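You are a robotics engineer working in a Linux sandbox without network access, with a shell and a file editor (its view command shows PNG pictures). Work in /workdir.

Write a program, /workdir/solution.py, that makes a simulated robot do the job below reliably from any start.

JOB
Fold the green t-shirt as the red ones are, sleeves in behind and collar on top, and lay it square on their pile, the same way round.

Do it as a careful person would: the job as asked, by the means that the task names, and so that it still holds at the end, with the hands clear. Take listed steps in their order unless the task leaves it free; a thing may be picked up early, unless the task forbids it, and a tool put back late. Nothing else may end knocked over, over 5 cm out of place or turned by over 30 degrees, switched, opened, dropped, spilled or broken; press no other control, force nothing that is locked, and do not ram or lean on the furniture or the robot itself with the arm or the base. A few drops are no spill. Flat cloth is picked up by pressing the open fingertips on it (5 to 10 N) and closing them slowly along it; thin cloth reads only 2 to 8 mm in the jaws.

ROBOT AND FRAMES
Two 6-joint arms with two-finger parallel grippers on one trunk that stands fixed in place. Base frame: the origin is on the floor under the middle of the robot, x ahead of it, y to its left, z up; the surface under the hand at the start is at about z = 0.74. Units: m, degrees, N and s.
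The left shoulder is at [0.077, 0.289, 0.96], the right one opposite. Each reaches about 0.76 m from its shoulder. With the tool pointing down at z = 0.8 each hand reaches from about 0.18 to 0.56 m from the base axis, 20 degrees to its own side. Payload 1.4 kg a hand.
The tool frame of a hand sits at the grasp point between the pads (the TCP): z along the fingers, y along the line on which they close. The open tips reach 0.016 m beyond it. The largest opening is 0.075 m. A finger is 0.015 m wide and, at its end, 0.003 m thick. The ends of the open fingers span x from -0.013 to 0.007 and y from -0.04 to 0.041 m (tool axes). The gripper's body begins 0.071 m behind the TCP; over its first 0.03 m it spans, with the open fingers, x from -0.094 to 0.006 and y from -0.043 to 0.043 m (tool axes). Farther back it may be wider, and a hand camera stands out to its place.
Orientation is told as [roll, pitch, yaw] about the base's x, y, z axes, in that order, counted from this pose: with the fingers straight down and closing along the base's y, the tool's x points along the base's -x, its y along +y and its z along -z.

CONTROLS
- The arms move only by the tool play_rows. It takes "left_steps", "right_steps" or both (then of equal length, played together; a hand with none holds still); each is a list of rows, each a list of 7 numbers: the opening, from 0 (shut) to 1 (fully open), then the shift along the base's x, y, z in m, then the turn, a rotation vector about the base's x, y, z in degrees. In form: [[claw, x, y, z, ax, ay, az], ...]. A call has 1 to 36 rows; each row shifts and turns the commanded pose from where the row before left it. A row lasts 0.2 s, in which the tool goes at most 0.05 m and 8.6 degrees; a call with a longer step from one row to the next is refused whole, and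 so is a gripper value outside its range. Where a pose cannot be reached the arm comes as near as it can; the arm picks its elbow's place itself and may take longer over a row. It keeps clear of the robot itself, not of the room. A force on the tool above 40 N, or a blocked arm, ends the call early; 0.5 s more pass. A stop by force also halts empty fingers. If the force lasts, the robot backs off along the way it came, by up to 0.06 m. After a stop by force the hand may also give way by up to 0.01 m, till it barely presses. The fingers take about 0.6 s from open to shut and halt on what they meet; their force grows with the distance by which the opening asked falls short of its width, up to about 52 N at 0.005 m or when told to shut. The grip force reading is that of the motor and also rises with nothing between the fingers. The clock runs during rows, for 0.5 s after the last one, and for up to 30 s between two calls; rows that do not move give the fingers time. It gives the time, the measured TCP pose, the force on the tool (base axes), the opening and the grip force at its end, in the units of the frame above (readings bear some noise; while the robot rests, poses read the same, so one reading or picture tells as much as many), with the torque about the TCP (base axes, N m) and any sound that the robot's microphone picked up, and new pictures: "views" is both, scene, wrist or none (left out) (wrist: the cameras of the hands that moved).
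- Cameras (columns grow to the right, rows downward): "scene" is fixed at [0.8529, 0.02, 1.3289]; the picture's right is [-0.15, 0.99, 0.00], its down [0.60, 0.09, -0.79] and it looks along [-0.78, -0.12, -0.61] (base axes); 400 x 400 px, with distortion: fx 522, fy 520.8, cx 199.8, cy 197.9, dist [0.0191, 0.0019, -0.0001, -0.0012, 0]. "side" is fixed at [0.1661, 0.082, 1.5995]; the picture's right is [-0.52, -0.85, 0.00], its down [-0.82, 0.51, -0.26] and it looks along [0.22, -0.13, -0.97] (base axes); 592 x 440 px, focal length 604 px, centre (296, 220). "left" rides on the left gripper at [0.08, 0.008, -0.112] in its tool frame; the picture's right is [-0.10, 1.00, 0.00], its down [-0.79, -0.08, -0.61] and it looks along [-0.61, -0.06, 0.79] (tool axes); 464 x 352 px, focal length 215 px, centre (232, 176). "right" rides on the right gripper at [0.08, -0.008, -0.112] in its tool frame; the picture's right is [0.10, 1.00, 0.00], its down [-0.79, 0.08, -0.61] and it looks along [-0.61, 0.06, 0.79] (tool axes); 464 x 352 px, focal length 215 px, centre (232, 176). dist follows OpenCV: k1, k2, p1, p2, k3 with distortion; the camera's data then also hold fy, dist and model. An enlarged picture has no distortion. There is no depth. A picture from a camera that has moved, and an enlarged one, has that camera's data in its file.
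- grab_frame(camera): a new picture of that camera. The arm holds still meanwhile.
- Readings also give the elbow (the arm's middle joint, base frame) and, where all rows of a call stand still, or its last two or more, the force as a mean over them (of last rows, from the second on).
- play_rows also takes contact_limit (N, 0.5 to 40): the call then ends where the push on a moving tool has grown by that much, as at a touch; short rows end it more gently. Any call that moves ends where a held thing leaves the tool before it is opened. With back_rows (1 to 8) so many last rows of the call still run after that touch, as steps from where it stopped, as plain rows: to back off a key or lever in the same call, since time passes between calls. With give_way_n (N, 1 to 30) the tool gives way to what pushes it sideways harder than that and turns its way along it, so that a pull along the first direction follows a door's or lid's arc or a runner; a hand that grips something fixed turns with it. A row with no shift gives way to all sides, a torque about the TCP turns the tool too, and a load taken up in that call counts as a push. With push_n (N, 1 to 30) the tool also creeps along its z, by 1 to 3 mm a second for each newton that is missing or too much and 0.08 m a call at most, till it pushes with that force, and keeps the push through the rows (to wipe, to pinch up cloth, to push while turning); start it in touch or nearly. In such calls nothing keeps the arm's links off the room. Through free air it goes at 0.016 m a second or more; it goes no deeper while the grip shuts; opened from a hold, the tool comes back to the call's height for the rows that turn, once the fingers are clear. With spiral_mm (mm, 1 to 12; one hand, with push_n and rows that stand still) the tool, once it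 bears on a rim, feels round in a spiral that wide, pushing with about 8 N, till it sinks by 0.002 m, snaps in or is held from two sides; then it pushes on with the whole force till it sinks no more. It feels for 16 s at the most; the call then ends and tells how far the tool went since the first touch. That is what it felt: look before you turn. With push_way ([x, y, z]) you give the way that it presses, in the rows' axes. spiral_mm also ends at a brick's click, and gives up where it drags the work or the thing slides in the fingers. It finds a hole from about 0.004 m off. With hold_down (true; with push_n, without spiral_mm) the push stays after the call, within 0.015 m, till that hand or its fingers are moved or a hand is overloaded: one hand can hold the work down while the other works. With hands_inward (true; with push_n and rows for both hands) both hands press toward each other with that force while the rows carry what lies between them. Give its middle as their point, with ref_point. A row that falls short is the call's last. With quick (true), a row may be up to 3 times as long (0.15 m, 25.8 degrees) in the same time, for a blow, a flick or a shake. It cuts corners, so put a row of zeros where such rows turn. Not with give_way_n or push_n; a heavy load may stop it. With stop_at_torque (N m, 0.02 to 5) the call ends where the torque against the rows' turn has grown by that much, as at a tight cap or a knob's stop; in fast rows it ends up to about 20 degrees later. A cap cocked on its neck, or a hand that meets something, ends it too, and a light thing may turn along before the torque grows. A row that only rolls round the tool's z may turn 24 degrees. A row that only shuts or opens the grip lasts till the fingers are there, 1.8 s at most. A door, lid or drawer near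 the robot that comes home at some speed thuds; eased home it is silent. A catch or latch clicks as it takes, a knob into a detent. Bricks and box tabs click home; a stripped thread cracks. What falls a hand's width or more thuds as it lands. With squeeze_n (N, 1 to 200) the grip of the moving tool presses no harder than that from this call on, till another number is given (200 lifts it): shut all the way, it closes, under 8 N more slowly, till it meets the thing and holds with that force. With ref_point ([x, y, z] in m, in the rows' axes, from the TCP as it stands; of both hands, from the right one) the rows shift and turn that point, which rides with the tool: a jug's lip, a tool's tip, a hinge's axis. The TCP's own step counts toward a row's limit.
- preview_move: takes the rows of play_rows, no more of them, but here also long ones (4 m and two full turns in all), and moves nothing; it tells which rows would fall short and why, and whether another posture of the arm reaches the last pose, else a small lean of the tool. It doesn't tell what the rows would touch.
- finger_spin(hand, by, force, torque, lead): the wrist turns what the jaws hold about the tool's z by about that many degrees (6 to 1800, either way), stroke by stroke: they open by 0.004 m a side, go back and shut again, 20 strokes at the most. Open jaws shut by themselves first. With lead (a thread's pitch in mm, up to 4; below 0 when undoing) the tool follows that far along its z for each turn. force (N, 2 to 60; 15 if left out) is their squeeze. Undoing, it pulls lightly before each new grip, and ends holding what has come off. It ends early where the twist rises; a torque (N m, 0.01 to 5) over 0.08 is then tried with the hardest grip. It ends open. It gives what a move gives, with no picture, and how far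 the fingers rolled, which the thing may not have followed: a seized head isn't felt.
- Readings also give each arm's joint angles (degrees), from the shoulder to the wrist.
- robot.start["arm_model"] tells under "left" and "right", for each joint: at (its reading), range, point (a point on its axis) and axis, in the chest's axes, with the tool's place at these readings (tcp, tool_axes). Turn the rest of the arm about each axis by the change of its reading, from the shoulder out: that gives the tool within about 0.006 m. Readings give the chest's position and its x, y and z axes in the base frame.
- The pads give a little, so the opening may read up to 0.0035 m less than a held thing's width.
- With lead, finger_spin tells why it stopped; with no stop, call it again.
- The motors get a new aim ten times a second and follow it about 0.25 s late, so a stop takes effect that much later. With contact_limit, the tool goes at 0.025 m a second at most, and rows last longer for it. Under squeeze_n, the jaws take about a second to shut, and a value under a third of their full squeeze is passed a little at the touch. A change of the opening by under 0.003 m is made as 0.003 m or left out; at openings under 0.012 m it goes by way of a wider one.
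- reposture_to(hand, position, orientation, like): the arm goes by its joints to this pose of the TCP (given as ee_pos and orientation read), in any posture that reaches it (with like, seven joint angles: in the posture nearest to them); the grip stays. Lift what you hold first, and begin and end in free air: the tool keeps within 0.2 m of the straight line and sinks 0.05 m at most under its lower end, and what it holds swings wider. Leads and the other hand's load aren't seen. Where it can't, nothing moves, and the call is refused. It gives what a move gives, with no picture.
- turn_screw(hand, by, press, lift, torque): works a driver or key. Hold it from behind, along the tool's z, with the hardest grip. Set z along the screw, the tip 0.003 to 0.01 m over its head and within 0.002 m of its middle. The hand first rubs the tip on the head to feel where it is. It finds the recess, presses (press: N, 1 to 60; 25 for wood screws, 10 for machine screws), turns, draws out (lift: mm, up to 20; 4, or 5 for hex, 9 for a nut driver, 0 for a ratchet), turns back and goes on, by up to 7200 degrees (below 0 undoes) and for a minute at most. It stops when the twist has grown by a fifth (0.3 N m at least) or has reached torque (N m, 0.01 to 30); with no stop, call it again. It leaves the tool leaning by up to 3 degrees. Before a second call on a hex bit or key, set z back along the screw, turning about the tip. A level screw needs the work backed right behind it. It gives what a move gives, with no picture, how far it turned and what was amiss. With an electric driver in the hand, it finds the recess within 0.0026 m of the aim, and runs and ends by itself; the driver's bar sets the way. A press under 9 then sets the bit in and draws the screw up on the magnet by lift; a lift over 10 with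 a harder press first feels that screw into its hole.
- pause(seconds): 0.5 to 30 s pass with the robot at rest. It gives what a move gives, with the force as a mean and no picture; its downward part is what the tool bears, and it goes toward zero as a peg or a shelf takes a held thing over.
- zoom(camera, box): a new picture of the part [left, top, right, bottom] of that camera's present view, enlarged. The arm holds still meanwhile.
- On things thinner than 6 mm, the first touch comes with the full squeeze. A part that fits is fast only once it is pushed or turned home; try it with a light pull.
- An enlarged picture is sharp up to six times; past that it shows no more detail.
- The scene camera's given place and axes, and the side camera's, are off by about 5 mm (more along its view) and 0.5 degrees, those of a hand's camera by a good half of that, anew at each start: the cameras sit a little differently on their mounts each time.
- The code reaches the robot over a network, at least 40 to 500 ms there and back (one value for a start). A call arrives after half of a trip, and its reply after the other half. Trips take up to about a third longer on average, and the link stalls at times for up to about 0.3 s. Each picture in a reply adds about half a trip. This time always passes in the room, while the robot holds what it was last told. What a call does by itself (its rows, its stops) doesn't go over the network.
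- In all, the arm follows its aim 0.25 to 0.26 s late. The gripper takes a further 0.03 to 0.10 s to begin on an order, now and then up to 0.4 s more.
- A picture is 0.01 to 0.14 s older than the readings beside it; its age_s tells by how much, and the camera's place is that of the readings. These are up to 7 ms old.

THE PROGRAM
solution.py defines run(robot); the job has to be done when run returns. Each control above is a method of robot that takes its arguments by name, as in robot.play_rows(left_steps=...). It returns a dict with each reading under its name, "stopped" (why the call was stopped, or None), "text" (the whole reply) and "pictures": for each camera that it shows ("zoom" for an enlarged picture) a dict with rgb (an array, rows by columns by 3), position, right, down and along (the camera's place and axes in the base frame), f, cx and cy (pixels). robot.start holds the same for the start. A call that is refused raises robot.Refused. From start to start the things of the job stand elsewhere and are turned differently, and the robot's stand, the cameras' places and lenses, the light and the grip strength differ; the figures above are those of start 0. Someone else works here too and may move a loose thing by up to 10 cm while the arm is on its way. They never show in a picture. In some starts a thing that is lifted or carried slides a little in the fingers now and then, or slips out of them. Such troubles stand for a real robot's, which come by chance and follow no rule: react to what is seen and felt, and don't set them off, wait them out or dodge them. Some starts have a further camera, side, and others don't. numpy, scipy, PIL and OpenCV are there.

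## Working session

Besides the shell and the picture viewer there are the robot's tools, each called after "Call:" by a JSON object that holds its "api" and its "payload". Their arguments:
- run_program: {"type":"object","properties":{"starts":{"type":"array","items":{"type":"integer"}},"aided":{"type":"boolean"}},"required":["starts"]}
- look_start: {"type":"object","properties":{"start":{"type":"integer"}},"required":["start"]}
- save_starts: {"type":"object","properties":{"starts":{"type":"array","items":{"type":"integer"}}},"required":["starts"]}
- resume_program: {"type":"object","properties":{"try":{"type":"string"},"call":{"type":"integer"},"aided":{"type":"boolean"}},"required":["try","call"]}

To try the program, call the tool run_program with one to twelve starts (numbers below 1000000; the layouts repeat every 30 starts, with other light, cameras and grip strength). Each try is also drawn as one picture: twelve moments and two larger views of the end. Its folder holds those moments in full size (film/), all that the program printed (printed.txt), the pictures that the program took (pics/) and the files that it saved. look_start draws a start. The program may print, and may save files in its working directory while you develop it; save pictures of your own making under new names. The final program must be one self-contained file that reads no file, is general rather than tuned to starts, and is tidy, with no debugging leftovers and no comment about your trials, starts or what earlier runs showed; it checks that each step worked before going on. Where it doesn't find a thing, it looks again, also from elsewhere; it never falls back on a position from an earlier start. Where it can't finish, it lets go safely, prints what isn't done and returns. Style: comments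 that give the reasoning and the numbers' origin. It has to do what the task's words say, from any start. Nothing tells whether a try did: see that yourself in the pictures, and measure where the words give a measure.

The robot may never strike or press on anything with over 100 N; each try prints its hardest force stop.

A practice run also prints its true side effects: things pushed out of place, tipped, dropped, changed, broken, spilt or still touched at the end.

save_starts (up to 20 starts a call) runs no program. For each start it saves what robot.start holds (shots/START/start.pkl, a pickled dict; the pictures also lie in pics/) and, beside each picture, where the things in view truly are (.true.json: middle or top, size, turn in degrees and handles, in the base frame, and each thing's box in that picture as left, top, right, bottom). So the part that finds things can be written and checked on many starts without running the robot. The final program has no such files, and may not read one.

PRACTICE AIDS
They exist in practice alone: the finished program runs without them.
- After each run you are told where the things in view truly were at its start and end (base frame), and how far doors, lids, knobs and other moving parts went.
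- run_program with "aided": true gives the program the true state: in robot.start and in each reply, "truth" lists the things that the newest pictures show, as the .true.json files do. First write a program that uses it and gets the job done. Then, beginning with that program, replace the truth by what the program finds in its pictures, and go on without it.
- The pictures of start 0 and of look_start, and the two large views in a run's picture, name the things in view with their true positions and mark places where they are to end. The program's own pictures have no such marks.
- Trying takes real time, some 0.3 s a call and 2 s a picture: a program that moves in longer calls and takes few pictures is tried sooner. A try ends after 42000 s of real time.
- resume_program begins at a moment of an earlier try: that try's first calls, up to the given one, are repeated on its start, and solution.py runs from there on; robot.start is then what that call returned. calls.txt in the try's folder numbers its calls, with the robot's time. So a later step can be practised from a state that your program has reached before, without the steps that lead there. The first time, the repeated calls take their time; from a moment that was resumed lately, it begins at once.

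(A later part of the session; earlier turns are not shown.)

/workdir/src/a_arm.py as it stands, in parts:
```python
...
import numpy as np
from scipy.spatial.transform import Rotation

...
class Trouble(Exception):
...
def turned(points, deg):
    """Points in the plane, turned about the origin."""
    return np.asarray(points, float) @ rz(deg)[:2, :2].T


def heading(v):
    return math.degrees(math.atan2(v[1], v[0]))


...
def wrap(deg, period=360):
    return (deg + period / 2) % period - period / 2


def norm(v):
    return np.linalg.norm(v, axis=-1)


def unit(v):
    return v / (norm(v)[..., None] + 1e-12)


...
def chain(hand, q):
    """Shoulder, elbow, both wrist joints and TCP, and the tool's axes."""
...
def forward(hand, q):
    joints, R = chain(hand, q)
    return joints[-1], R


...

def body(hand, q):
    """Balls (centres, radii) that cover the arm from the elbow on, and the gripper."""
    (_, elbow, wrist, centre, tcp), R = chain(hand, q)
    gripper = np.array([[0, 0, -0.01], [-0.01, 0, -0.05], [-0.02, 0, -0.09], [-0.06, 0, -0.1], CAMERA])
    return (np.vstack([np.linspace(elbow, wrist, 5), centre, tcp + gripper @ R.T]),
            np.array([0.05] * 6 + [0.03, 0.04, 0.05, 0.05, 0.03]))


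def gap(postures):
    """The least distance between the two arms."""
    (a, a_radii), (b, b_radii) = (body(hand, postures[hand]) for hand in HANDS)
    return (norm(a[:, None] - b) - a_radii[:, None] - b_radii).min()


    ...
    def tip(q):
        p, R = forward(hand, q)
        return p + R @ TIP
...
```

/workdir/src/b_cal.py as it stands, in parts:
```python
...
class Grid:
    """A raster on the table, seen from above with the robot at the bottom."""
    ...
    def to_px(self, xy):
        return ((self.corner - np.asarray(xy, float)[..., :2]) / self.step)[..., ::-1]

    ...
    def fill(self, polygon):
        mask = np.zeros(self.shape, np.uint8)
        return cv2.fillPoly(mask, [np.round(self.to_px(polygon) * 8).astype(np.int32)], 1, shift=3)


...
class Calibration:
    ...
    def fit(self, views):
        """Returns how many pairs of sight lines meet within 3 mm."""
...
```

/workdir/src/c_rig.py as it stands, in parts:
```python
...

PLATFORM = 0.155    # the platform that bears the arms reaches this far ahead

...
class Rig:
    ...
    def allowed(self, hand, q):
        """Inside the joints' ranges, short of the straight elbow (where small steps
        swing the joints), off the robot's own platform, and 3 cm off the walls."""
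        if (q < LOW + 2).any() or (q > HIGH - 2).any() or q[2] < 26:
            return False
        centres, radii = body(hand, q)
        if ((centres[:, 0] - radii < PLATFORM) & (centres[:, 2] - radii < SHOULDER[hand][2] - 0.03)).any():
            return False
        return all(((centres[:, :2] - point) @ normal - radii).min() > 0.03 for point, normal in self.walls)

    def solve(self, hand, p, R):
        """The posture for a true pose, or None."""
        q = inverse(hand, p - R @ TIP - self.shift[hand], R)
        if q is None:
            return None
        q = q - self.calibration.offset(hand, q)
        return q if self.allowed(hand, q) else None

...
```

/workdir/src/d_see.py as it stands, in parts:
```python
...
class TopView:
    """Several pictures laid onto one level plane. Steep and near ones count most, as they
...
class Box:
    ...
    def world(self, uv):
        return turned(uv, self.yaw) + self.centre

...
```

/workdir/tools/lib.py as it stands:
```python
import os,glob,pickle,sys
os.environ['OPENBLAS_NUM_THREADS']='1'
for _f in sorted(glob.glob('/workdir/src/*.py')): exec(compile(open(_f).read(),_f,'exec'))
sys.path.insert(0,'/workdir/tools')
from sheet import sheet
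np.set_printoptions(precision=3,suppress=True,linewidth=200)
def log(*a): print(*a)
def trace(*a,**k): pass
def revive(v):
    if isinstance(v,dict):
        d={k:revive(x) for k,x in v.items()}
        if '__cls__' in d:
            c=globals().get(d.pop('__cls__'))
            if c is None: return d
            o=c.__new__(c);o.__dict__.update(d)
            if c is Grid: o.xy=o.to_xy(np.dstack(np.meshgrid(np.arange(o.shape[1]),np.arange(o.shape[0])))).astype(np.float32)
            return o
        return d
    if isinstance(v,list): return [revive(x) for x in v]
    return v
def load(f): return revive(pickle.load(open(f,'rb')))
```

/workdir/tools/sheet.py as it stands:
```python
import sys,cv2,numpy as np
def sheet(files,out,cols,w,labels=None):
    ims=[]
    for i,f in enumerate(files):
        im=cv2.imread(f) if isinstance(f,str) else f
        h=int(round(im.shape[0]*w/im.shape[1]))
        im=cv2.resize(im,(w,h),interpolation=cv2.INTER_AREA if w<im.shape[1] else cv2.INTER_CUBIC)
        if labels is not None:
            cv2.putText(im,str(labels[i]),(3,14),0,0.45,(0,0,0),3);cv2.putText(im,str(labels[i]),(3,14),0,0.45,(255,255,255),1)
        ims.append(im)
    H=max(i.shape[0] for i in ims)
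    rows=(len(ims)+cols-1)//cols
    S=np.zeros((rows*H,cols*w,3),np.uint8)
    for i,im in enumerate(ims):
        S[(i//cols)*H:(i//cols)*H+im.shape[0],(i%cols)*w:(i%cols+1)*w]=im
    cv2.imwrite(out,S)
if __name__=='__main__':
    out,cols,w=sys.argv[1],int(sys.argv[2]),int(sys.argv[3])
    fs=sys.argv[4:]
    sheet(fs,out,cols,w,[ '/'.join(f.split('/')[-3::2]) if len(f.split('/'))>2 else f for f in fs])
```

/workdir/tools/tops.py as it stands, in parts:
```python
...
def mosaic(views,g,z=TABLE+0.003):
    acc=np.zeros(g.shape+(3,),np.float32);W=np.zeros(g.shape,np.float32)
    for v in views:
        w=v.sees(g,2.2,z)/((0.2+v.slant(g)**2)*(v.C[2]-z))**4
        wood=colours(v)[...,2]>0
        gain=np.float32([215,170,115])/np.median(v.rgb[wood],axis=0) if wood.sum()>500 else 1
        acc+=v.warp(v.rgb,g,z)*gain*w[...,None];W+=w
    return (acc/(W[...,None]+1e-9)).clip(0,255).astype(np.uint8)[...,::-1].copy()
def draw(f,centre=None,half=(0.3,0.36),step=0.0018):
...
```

```bash
cd /workdir && python3 - <<'E'
s=open('src/a_arm.py').read()
a=s.index('def body(');b=s.index('def gap(')
s=s[:a]+'''# Balls (tool axes, radius) round the fingers, the housing and the camera.
GRIPPER_BALLS = np.array([
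    [0, 0, 0.01, 0.025], [0, 0.035, -0.045, 0.028], [0, -0.035, -0.045, 0.028], [-0.044, 0, -0.11, 0.05],
    [-0.005, 0.05, -0.1, 0.027], [-0.005, -0.05, -0.1, 0.027], [-0.09, 0.055, -0.1, 0.027],
    [-0.09, -0.055, -0.1, 0.027], [0.085, 0, -0.12, 0.03]])


def body(hand, q):
    """Balls (centres, radii) that cover the arm from the elbow on, and the gripper."""
    (_, elbow, wrist, centre, tcp), R = chain(hand, q)
    return (np.vstack([np.linspace(elbow, wrist, 5), centre, tcp + GRIPPER_BALLS[:, :3] @ R.T]),
            np.r_[[0.05] * 6, GRIPPER_BALLS[:, 3]])


'''+s[b:]
open('src/a_arm.py','w').write(s)
E
cat > /tmp/t.py <<'E'
exec(open('/workdir/tools/lib.py').read())
D=pickle.load(open('/workdir/data/body.pkl','rb'));P=[0.5,2,10,50,90,98,99.5]
print(np.percentile([gap(d) for d,g in D['rawA']],P))
for X,Z,R in ((0.17,0.90,0.075),(0.17,0.92,0.075),(0.175,0.93,0.072),(0.175,0.95,0.072)):
    e=[]
    for d,g in D['rawB']:
        h=next(iter(d));(_,el,w,c,t),Rt=chain(h,d[h]);C=np.array([c,t+Rt@[-0.044,0,-0.1],t,w,(w+el)/2])
        v=np.c_[C[:,0]-X,C[:,2]-Z,abs(C[:,1])-0.45];e.append((norm(v.clip(0))+v.max(1).clip(None,0)-[R,R,0.03,0.05,0.05]).min())
    print(X,Z,R,np.percentile(e,P))
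e=np.array(e)
for i in np.argsort(-e)[[0,1,2,3,5,8,12,16,20,30]]:
    d,g=D['rawB'][i];print(round(e[i],3),g,[(h,forward(h,d[h])[0],forward(h,d[h])[1][:,2],round(heading(-forward(h,d[h])[1][:,0])),d[h].round()) for h in d])
E
python3 /tmp/t.py
```

```text
[-0.063 -0.053 -0.043 -0.024  0.006  0.027  0.037]
0.17 0.9 0.075 [-0.052 -0.04  -0.027 -0.009  0.006  0.042  0.061]
0.17 0.92 0.075 [-0.06  -0.045 -0.029 -0.01   0.001  0.038  0.055]
0.175 0.93 0.072 [-0.063 -0.047 -0.032 -0.013 -0.002  0.036  0.051]
0.175 0.95 0.072 [-0.066 -0.053 -0.033 -0.013 -0.003  0.036  0.046]
0.078 1.0 [('left', array([ 0.093, -0.088,  1.058]), array([ 0.236, -0.589, -0.773]), -138, array([ 97.,   2.,  94.,  48., 108., -42.]))]
0.066 1.0 [('right', array([ 0.097, -0.005,  1.046]), array([ 0.249,  0.468, -0.848]), -22, array([ 80., -23., 115.,  57.,  99.,  98.]))]
0.059 1.0 [('left', array([ 0.094, -0.022,  1.039]), array([ 0.228, -0.47 , -0.853]), -161, array([100.,  -9., 108.,  55., 108., -66.]))]
0.043 1.0 [('right', array([ 0.286, -0.056,  0.754]), array([ 0.219,  0.339, -0.915]), -25, array([ 36.,  26., 139.,  -7.,  82.,  62.]))]
0.042 0.0 [('left', array([0.278, 0.319, 0.755]), array([ 0.17 ,  0.022, -0.985]), 26, array([ -9.,  15., 148.,   8.,  90.,  17.]))]
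0.041 0.6 [('right', array([0.261, 0.012, 0.755]), array([ 0.088,  0.174, -0.981]), 19, array([ 53.,  37., 111.,  21.,  88.,  33.]))]
0.033 0.6 [('right', array([ 0.261, -0.121,  0.755]), array([ 0.109,  0.124, -0.986]), 32, array([ 40.,  23., 134.,  13.,  88.,   7.]))]
0.03 0.6 [('left', array([0.293, 0.178, 0.764]), array([ 0.339, -0.265, -0.903]), 23, array([ 16.,  13., 154., -11.,  81.,  38.]))]
0.026 0.0 [('right', array([ 0.183, -0.528,  0.765]), array([ 0.097, -0.141, -0.985]), -98, array([-68.,  19., 138.,  13.,  88.,  30.]))]
0.007 0.0 [('left', array([ 0.26 , -0.054,  0.752]), array([ 0.213, -0.483, -0.849]), -40, array([ 57.,  34., 123.,  -8.,  85.,  15.]))]
```

```bash
cd /workdir && python3 - <<'E'
s=open('src/c_rig.py').read()
old=s[s.index("        centres, radii = body(hand, q)\n        if (("):s.index("        return all(((centres[:, :2] - point)")]
new='''        centres, radii = body(hand, q)
        beyond = np.c_[centres[:, 0], centres[:, 2], np.abs(centres[:, 1])] - PLATFORM
        if (norm(beyond.clip(0)) + beyond.max(1).clip(None, 0) < PLATFORM_MARGINS).any():
            return False
'''
s=s.replace(old,new).replace("PLATFORM = 0.155    # the platform that bears the arms reaches this far ahead",
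"""# The platform that bears the arms: its front, top and half width, and how far each ball
# of `body` must keep from it. These are the bounds at which preview_move objects.
PLATFORM = np.array([0.175, 0.93, 0.45])
PLATFORM_MARGINS = np.array([-1, 0, 0.05, 0.05, 0.05, 0.072, 0.025, 0, 0, 0.072, 0, 0, 0, 0, -0.025])""")
open('src/c_rig.py','w').write(s)
E
cat > /tmp/t.py <<'E'
exec(open('/workdir/tools/tops.py').read().split("if __name__")[0])
ims=[draw(f,half=(0.25,0.27),step=0.0008) for f in ('runs/010_start3/tr_044_laid.pkl','runs/010_start23/tr_044_laid.pkl')]
d=load('runs/010_start0/tr_016_room.pkl');g=Grid((0.41,-0.431),(0.25,0.27),0.0008);ims.append(mosaic(d['views'],g,0.782))
sheet(ims,'v/a.jpg',3,660)
E
ls runs/010_start0/; python3 /tmp/t.py
```

```text
calls.txt
film
film.png
log.txt
pics
printed.txt
s_023_hung_scene.jpg
solution.py
tr_016_room.pkl
tr_027_trail.pkl
tr_036_laid.pkl
tr_044_laid.pkl
tr_051_laid.pkl
```

View /workdir/v/a.jpg

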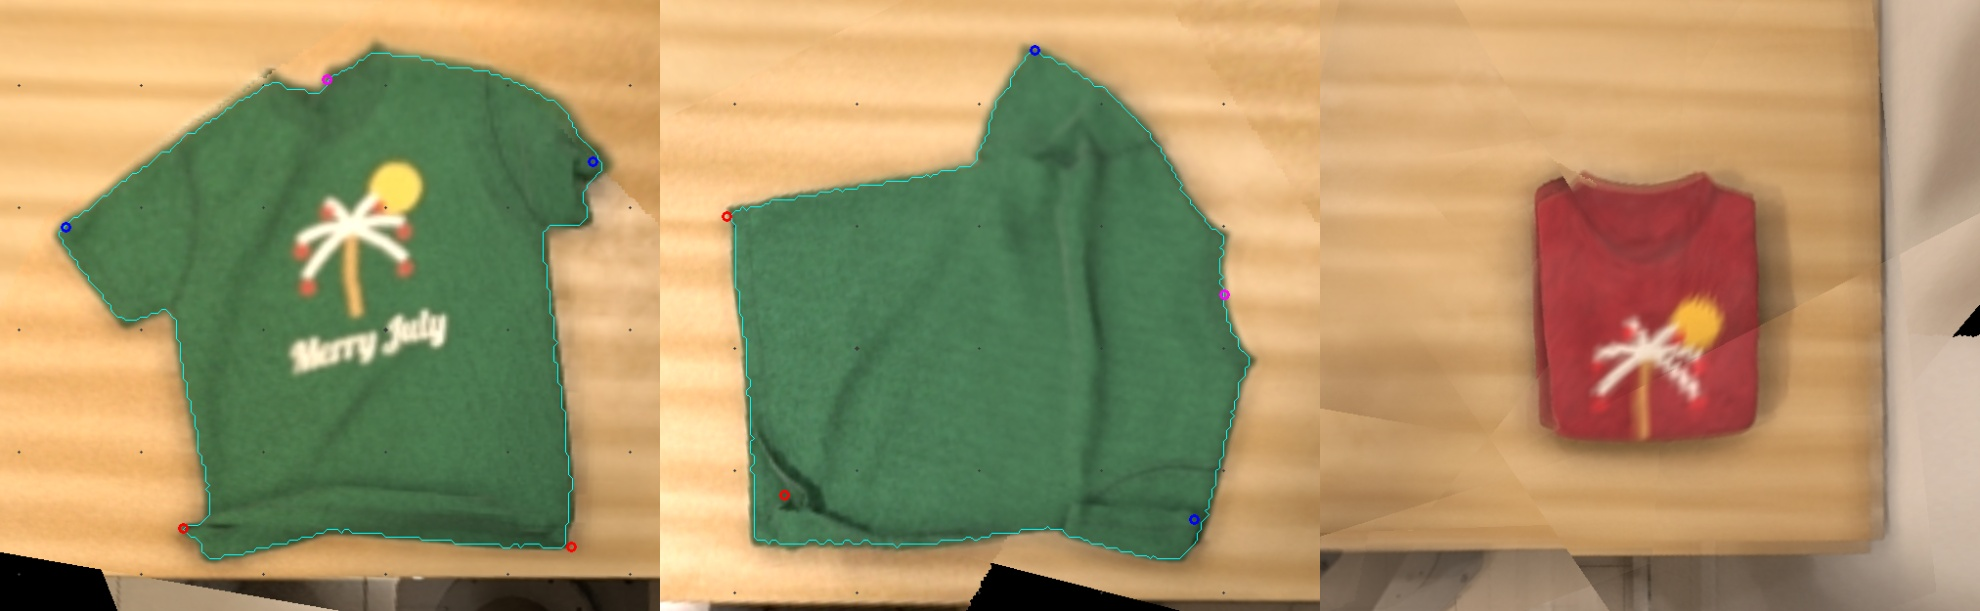

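```bash
cd /workdir
cat > src/d_shirt.py <<'E'


# ---------------------------------------------------------------- the shirt's shape
# The flat shirt, as measured in top views: u runs from the hem to the collar, v to the side.

HEM_CORNER = np.array([0, 0.152])
ARMPIT = np.array([0.252, 0.155])
CUFF = np.array([0.25, 0.198])
SLEEVE_TIP = np.array([0.335, 0.236])
SHOULDER_SEAM = np.array([0.392, 0.13])
COLLAR_TIP = np.array([0.428, 0.048])
NECK = np.array([0.412, 0])
PRINT = np.array([0.25, 0])
HALF_OUTLINE = [("hem", np.zeros(2)), ("side", HEM_CORNER), ("sleeve", ARMPIT), ("sleeve", CUFF), ("sleeve", SLEEVE_TIP),
                ("shoulder", SHOULDER_SEAM), ("neck", COLLAR_TIP), (None, NECK)]
FLAT = np.array([p for _, p in HALF_OUTLINE] + [p * [1, -1] for _, p in HALF_OUTLINE[-2:0:-1]])


def flat_rim():
    """Points 1 cm apart round the flat shirt, their outward normals and what they belong to."""
    points, normals, parts = [], [], []
    for side in (1, -1):
        for (part, a), (_, b) in zip(HALF_OUTLINE, HALF_OUTLINE[1:]):
            count = round(norm(b - a) / 0.01)
            points += [(a + (b - a) * (k + 0.5) / count) * [1, side] for k in range(count)]
            normals += [turned(unit(b - a), 90) * [1, side]] * count
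            parts += [part + "+-"[side < 0]] * count
    return np.array(points), np.array(normals), np.array(parts)


RIM, RIM_NORMALS, RIM_PARTS = flat_rim()


def even_outline(outline, step=0.005):
    """An outline smoothed and in even steps, with its outward normals."""
    closed = np.vstack([outline, outline[:1]])
    along = np.r_[0, np.cumsum(norm(np.diff(closed, axis=0)))]
    stops = np.arange(0, along[-1], step)
    points = gaussian_filter1d(np.c_[[np.interp(stops, along, x) for x in closed.T]].T, 0.8, axis=0, mode="wrap")
    normals = turned(unit(np.roll(points, -2, 0) - np.roll(points, 2, 0)), 90)
    return points, normals * np.sign(((points - points.mean(0)) * normals).sum())


class Lie(Box):
    """A way in which the flat shirt may lie, fitted to as much of an outline as it explains."""

    def __init__(self, centre, yaw, top, points, normals):
        super().__init__(centre, yaw, (0, 0))
        for slack in (0.02, 0.015, 0.012, 0.01, 0.01, 0.01):
            rim, out = self.world(RIM), turned(RIM_NORMALS, self.yaw)
            apart = norm(rim[:, None] - points) + 0.04 * (1 - out @ normals.T)
            nearest, self.fits = apart.argmin(1), np.exp(-(apart.min(1) / slack / 1.4)**2)
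            arm = rim - rim.mean(0)
            slopes = np.c_[out, arm[:, 0] * out[:, 1] - arm[:, 1] * out[:, 0]]
            misses = ((points[nearest] - rim) * out).sum(1)
            step = np.linalg.solve(slopes.T @ (slopes * self.fits[:, None]) + np.diag([0.3, 0.3, 0.01]),
                                   slopes.T @ (misses * self.fits))
            self.centre = rim.mean(0) + step[:2] + turned(self.centre - rim.mean(0), math.degrees(step[2]))
            self.yaw = wrap(self.yaw + math.degrees(step[2]))
        inside = top.grid.fill(self.world(FLAT)) > 0
        self.beyond = (top.shirt & ~inside).sum() * top.grid.step**2
        self.merit = 0.01 * self.fits.sum() - 12 * self.beyond

    def shows(self, *parts):
        """How much of these parts' rim is found in the outline, from 0 to 1."""
        return self.fits[np.isin(RIM_PARTS, parts)].mean()


def find_lies(top):
    """The likely ways in which the shirt lies, best first. Each pair of a rim point and an
    outline point that face the same way votes for a place; the best are then refined."""
    points, normals = even_outline(top.outline)
    corner, found = points.mean(0) - 0.6, []
    for yaw in range(0, 360, 6):
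        i, j = np.nonzero(turned(RIM_NORMALS, yaw) @ normals.T > 0.94)
        cells = ((points[j] - turned(RIM[i], yaw) - corner) / 0.008).astype(int).clip(0, 149)
        votes = np.bincount(cells[:, 0] * 150 + cells[:, 1], minlength=150**2).reshape(150, 150)
        votes = cv2.GaussianBlur(votes.astype(np.float32), (0, 0), 1)
        found.append((votes.max(), corner + 0.008 * (np.array(divmod(votes.argmax(), 150)) + 0.5), yaw))
    peaks = [fit for k, fit in enumerate(found) if fit[0] >= max(found[k - 1][0], found[(k + 1) % 60][0])]
    lies = [Lie(centre, yaw, top, points, normals) for _, centre, yaw in sorted(peaks, key=lambda fit: -fit[0])[:10]]
    return sorted(lies, key=lambda lie: -lie.merit)
E
sed -i 's/^from scipy.spatial.transform import Rotation/from scipy.ndimage import gaussian_filter1d\nfrom scipy.spatial.transform import Rotation/' src/a_arm.py
cat > tools/tlie.py <<'E'
# usage: tlie.py out cols width globs: template fits on traces
exec(open('/workdir/tools/tops.py').read().split("if __name__")[0])
import time
fs=[f for a in sys.argv[4:] for f in sorted(glob.glob(a))];ims=[];lab=[]
for f in fs:
    d=load(f);top=TopView(d['views'],Grid((0.45,0),(0.42,0.75),0.003));t0=time.time();L=find_lies(top);t1=time.time()-t0
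    im=draw(f);o=d['outline'];g=Grid((o.max(0)+o.min(0))/2,(0.3,0.36),0.0018)
    l=L[0];cv2.polylines(im,[np.round(g.to_px(l.world(FLAT))).astype(np.int32)],True,(255,255,255),1)
    for p,w in zip(g.to_px(l.world(RIM)),l.fits):
        if w>0.5: cv2.circle(im,tuple(np.round(p).astype(int).tolist()),2,(0,255,255),-1)
    ims.append(im);lab.append(f.split('start')[1].replace('tr_','')[:-9]+f' {L[0].merit:.2f} {L[1].merit:.2f} a{top.area:.3f}')
print(t1);sheet(ims,sys.argv[1],int(sys.argv[2]),int(sys.argv[3]),lab)
E
python3 tools/tlie.py v/a.jpg 7 280 runs/010_start{0,1,3,21,23,14,4,19}/tr_*laid.pkl runs/010_start{5,8}/tr_035*laid.pkl runs/010_start18/tr_0{36,62,71}*laid.pkl runs/010_start2/tr_036*laid.pkl
```

```text
0.1262979507446289
```

View /workdir/v/a.jpg

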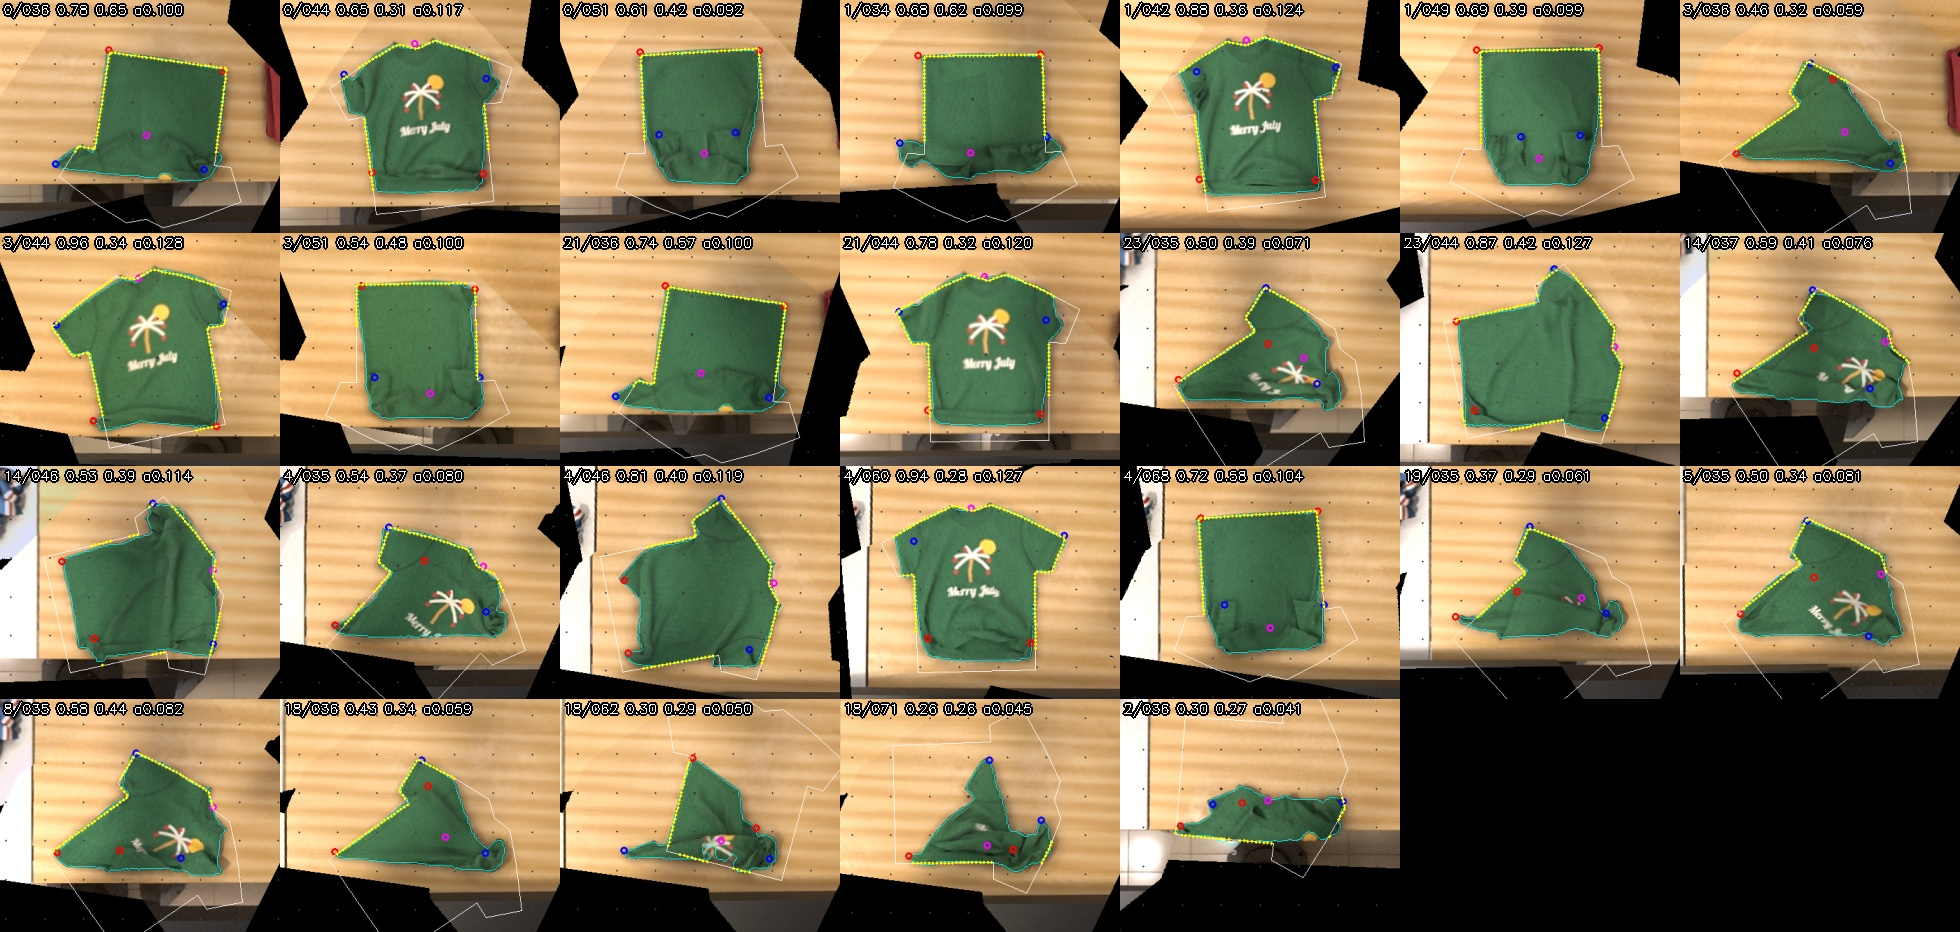

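```bash
cd /workdir
grep -h -i "stopped" runs/0{09,10}_start*/log.txt | cut -c1-260 | head -5; grep -h -i -o "[^.]*\(slip\|left the\|leaves\)[^.]*\." runs/0{09,10}_start*/{log,printed,calls}.txt | sort | uniq -c | head; grep -h "stretch\|pinched" runs/010_start{3,23}/log.txt | cut -c1-230; grep -h "variant\|protrusion\|touch\|room" runs/010_start{2,14,23}/log.txt | cut -c1-420
```

```text
47 [103.1|1464] play_rows l15:[ 0.421 -0.079  0.769] F[9.0, -9.6, -1.2] w0.0454 r15:[ 0.295 -0.185  0.763] F[1.2, 1.4, 2.6] w0.0454 |!! stopped in row 3 (right hand): the force on the tool passed its limit at 77 N (the readings are from after the stop); the co
37 [74.3|926] play_rows l4:[0.285 0.169 0.96 ] F[0.3, 0.0, 0.1] w0.034 r4:[0.36  0.008 0.948] F[0.2, -0.6, 0.5] w0.034 |!! left hand out of reach, approached as far as the arm can: row 1 (row 1: the arm would meet the other arm; short by 0.028 m and 15.0 degre
45 [95.1|1154] play_rows l5:[0.257 0.116 0.769] F[0.6, 0.0, -0.6] w0.0446 r5:[ 0.245 -0.224  0.765] F[0.1, -0.3, 1.0] w0.045 |!! stopped in row 1 (left hand): the arm was blocked (hand on the robot's body); the commanded pose is now the measured one STOPPED
   # pinched {'right': (array([ 0.454, -0.095,  0.744]), array([ 0.451, -0.098]), -31, 0.0, 0.0088)}
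   # pinched {'left': (array([ 0.47 , -0.03 ,  0.744]), array([ 0.462, -0.026]), -104, 11.0, 0.0021)}
   # stretch 0.336 0.3285 [0.0021, 0.0078]
   # stretch 0.366 0.356 [0.0021, 0.0078]
   # stretch 0.396 0.3807 [0.0021, 0.0078]
   # stretch 0.426 0.4049 [0.0021, 0.0078]
   # stretch 0.456 0.4254 [0.0021, 0.0078]
   # pinched {'left': (array([0.25 , 0.189, 0.741]), array([0.252, 0.191]), -78, 0.0, 0.0034), 'right': (array([ 0.433, -0.05 ,  0.743]), array([ 0.437, -0.046]), -37, 0.0, 0.0023)}
   # stretch 0.301 0.299 [0.0031, 0.0021]
   # stretch 0.331 0.323 [0.0031, 0.0021]
   # stretch 0.361 0.3343 [0.0031, 0.0021]
   # pinched {'left': (array([0.551, 0.152, 0.743]), array([0.55 , 0.155]), 34, 9.0, 0.0029), 'right': (array([ 0.599, -0.068,  0.744]), array([ 0.599, -0.072]), -14, 27.0, 0.0031)}
   # stretch 0.232 0.2222 [0.0029, 0.0029]
   # stretch 0.262 0.2338 [0.0029, 0.0029]
   # pinched {'right': (array([ 0.547, -0.388,  0.743]), array([ 0.546, -0.386]), -17, 5.0, 0.0048)}
   # pinched {'left': (array([ 0.544, -0.153,  0.745]), array([ 0.546, -0.149]), -20, 42.0, 0.0025)}
   # stretch 0.376 0.372 [0.0023, 0.0039]
   # stretch 0.406 0.3978 [0.0023, 0.0039]
   # stretch 0.436 0.4191 [0.0023, 0.0041]
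   # stretch 0.466 0.4371 [0.0025, 0.0041]
   # pinched {'left': (array([0.266, 0.095, 0.743]), array([0.262, 0.099]), -114, 0.0, 0.0041), 'right': (array([ 0.487, -0.107,  0.74 ]), array([ 0.488, -0.107]), 10, 0.0, 0.0037)}
   # stretch 0.307 0.2993 [0.0037, 0.0023]
   # stretch 0.337 0.3195 [0.0037, 0.0023]
   # stretch 0.367 0.3367 [0.0037, 0.0023]
   # room 2056 {'left': array([-0.014,  0.004,  0.009]), 'right': array([-0.007,  0.   ,  0.005])} {'centre': array([ 0.692, -0.332]), 'yaw': 0, 'size': array([0.8  , 1.032])} {'centre': array([ 0.506, -0.721]), 'yaw': 0.0, 'size': array([0.216, 0.19 ])}
   # touch left [0.414 0.054] 0 0.004018697954633499
   # touch right [ 0.654 -0.09 ] 35.0 -0.0034500689888998792
   # variant 0.33 0.018 0
   # protrusion [ 0.54  -0.417] [ 0.525 -0.347  0.741]
   # room 1734 {'left': array([ 0.004, -0.002,  0.002]), 'right': array([-0.011, -0.004,  0.   ])} {'centre': array([ 0.636, -0.308]), 'yaw': 0, 'size': array([0.8  , 1.064])} {'centre': array([ 0.45 , -0.684]), 'yaw': 0.0, 'size': array([0.208, 0.196])}
   # touch left [0.39  0.102] 0 -0.00021087550680221057
   # touch right [ 0.318 -0.138] 0 -0.0007645909524212069
   # variant 0.33 0.018 0
   # protrusion [ 0.507 -0.435] [ 0.53  -0.363  0.741]
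   # room 1523 {'left': array([ 0.003, -0.007,  0.001]), 'right': array([-0.01 , -0.003, -0.   ])} {'centre': array([ 0.588, -0.344]), 'yaw': 0, 'size': array([0.8 , 1.04])} {'centre': array([ 0.404, -0.73 ]), 'yaw': 0.0, 'size': array([0.212, 0.2  ])}
   # touch left [0.39  0.054] 0 -0.00040051361290949217
   # touch right [ 0.27  -0.186] 0 0.00036605941218181837
   # variant 0.33 0.013 1
   # protrusion [ 0.519 -0.459] [ 0.518 -0.381  0.741]
```

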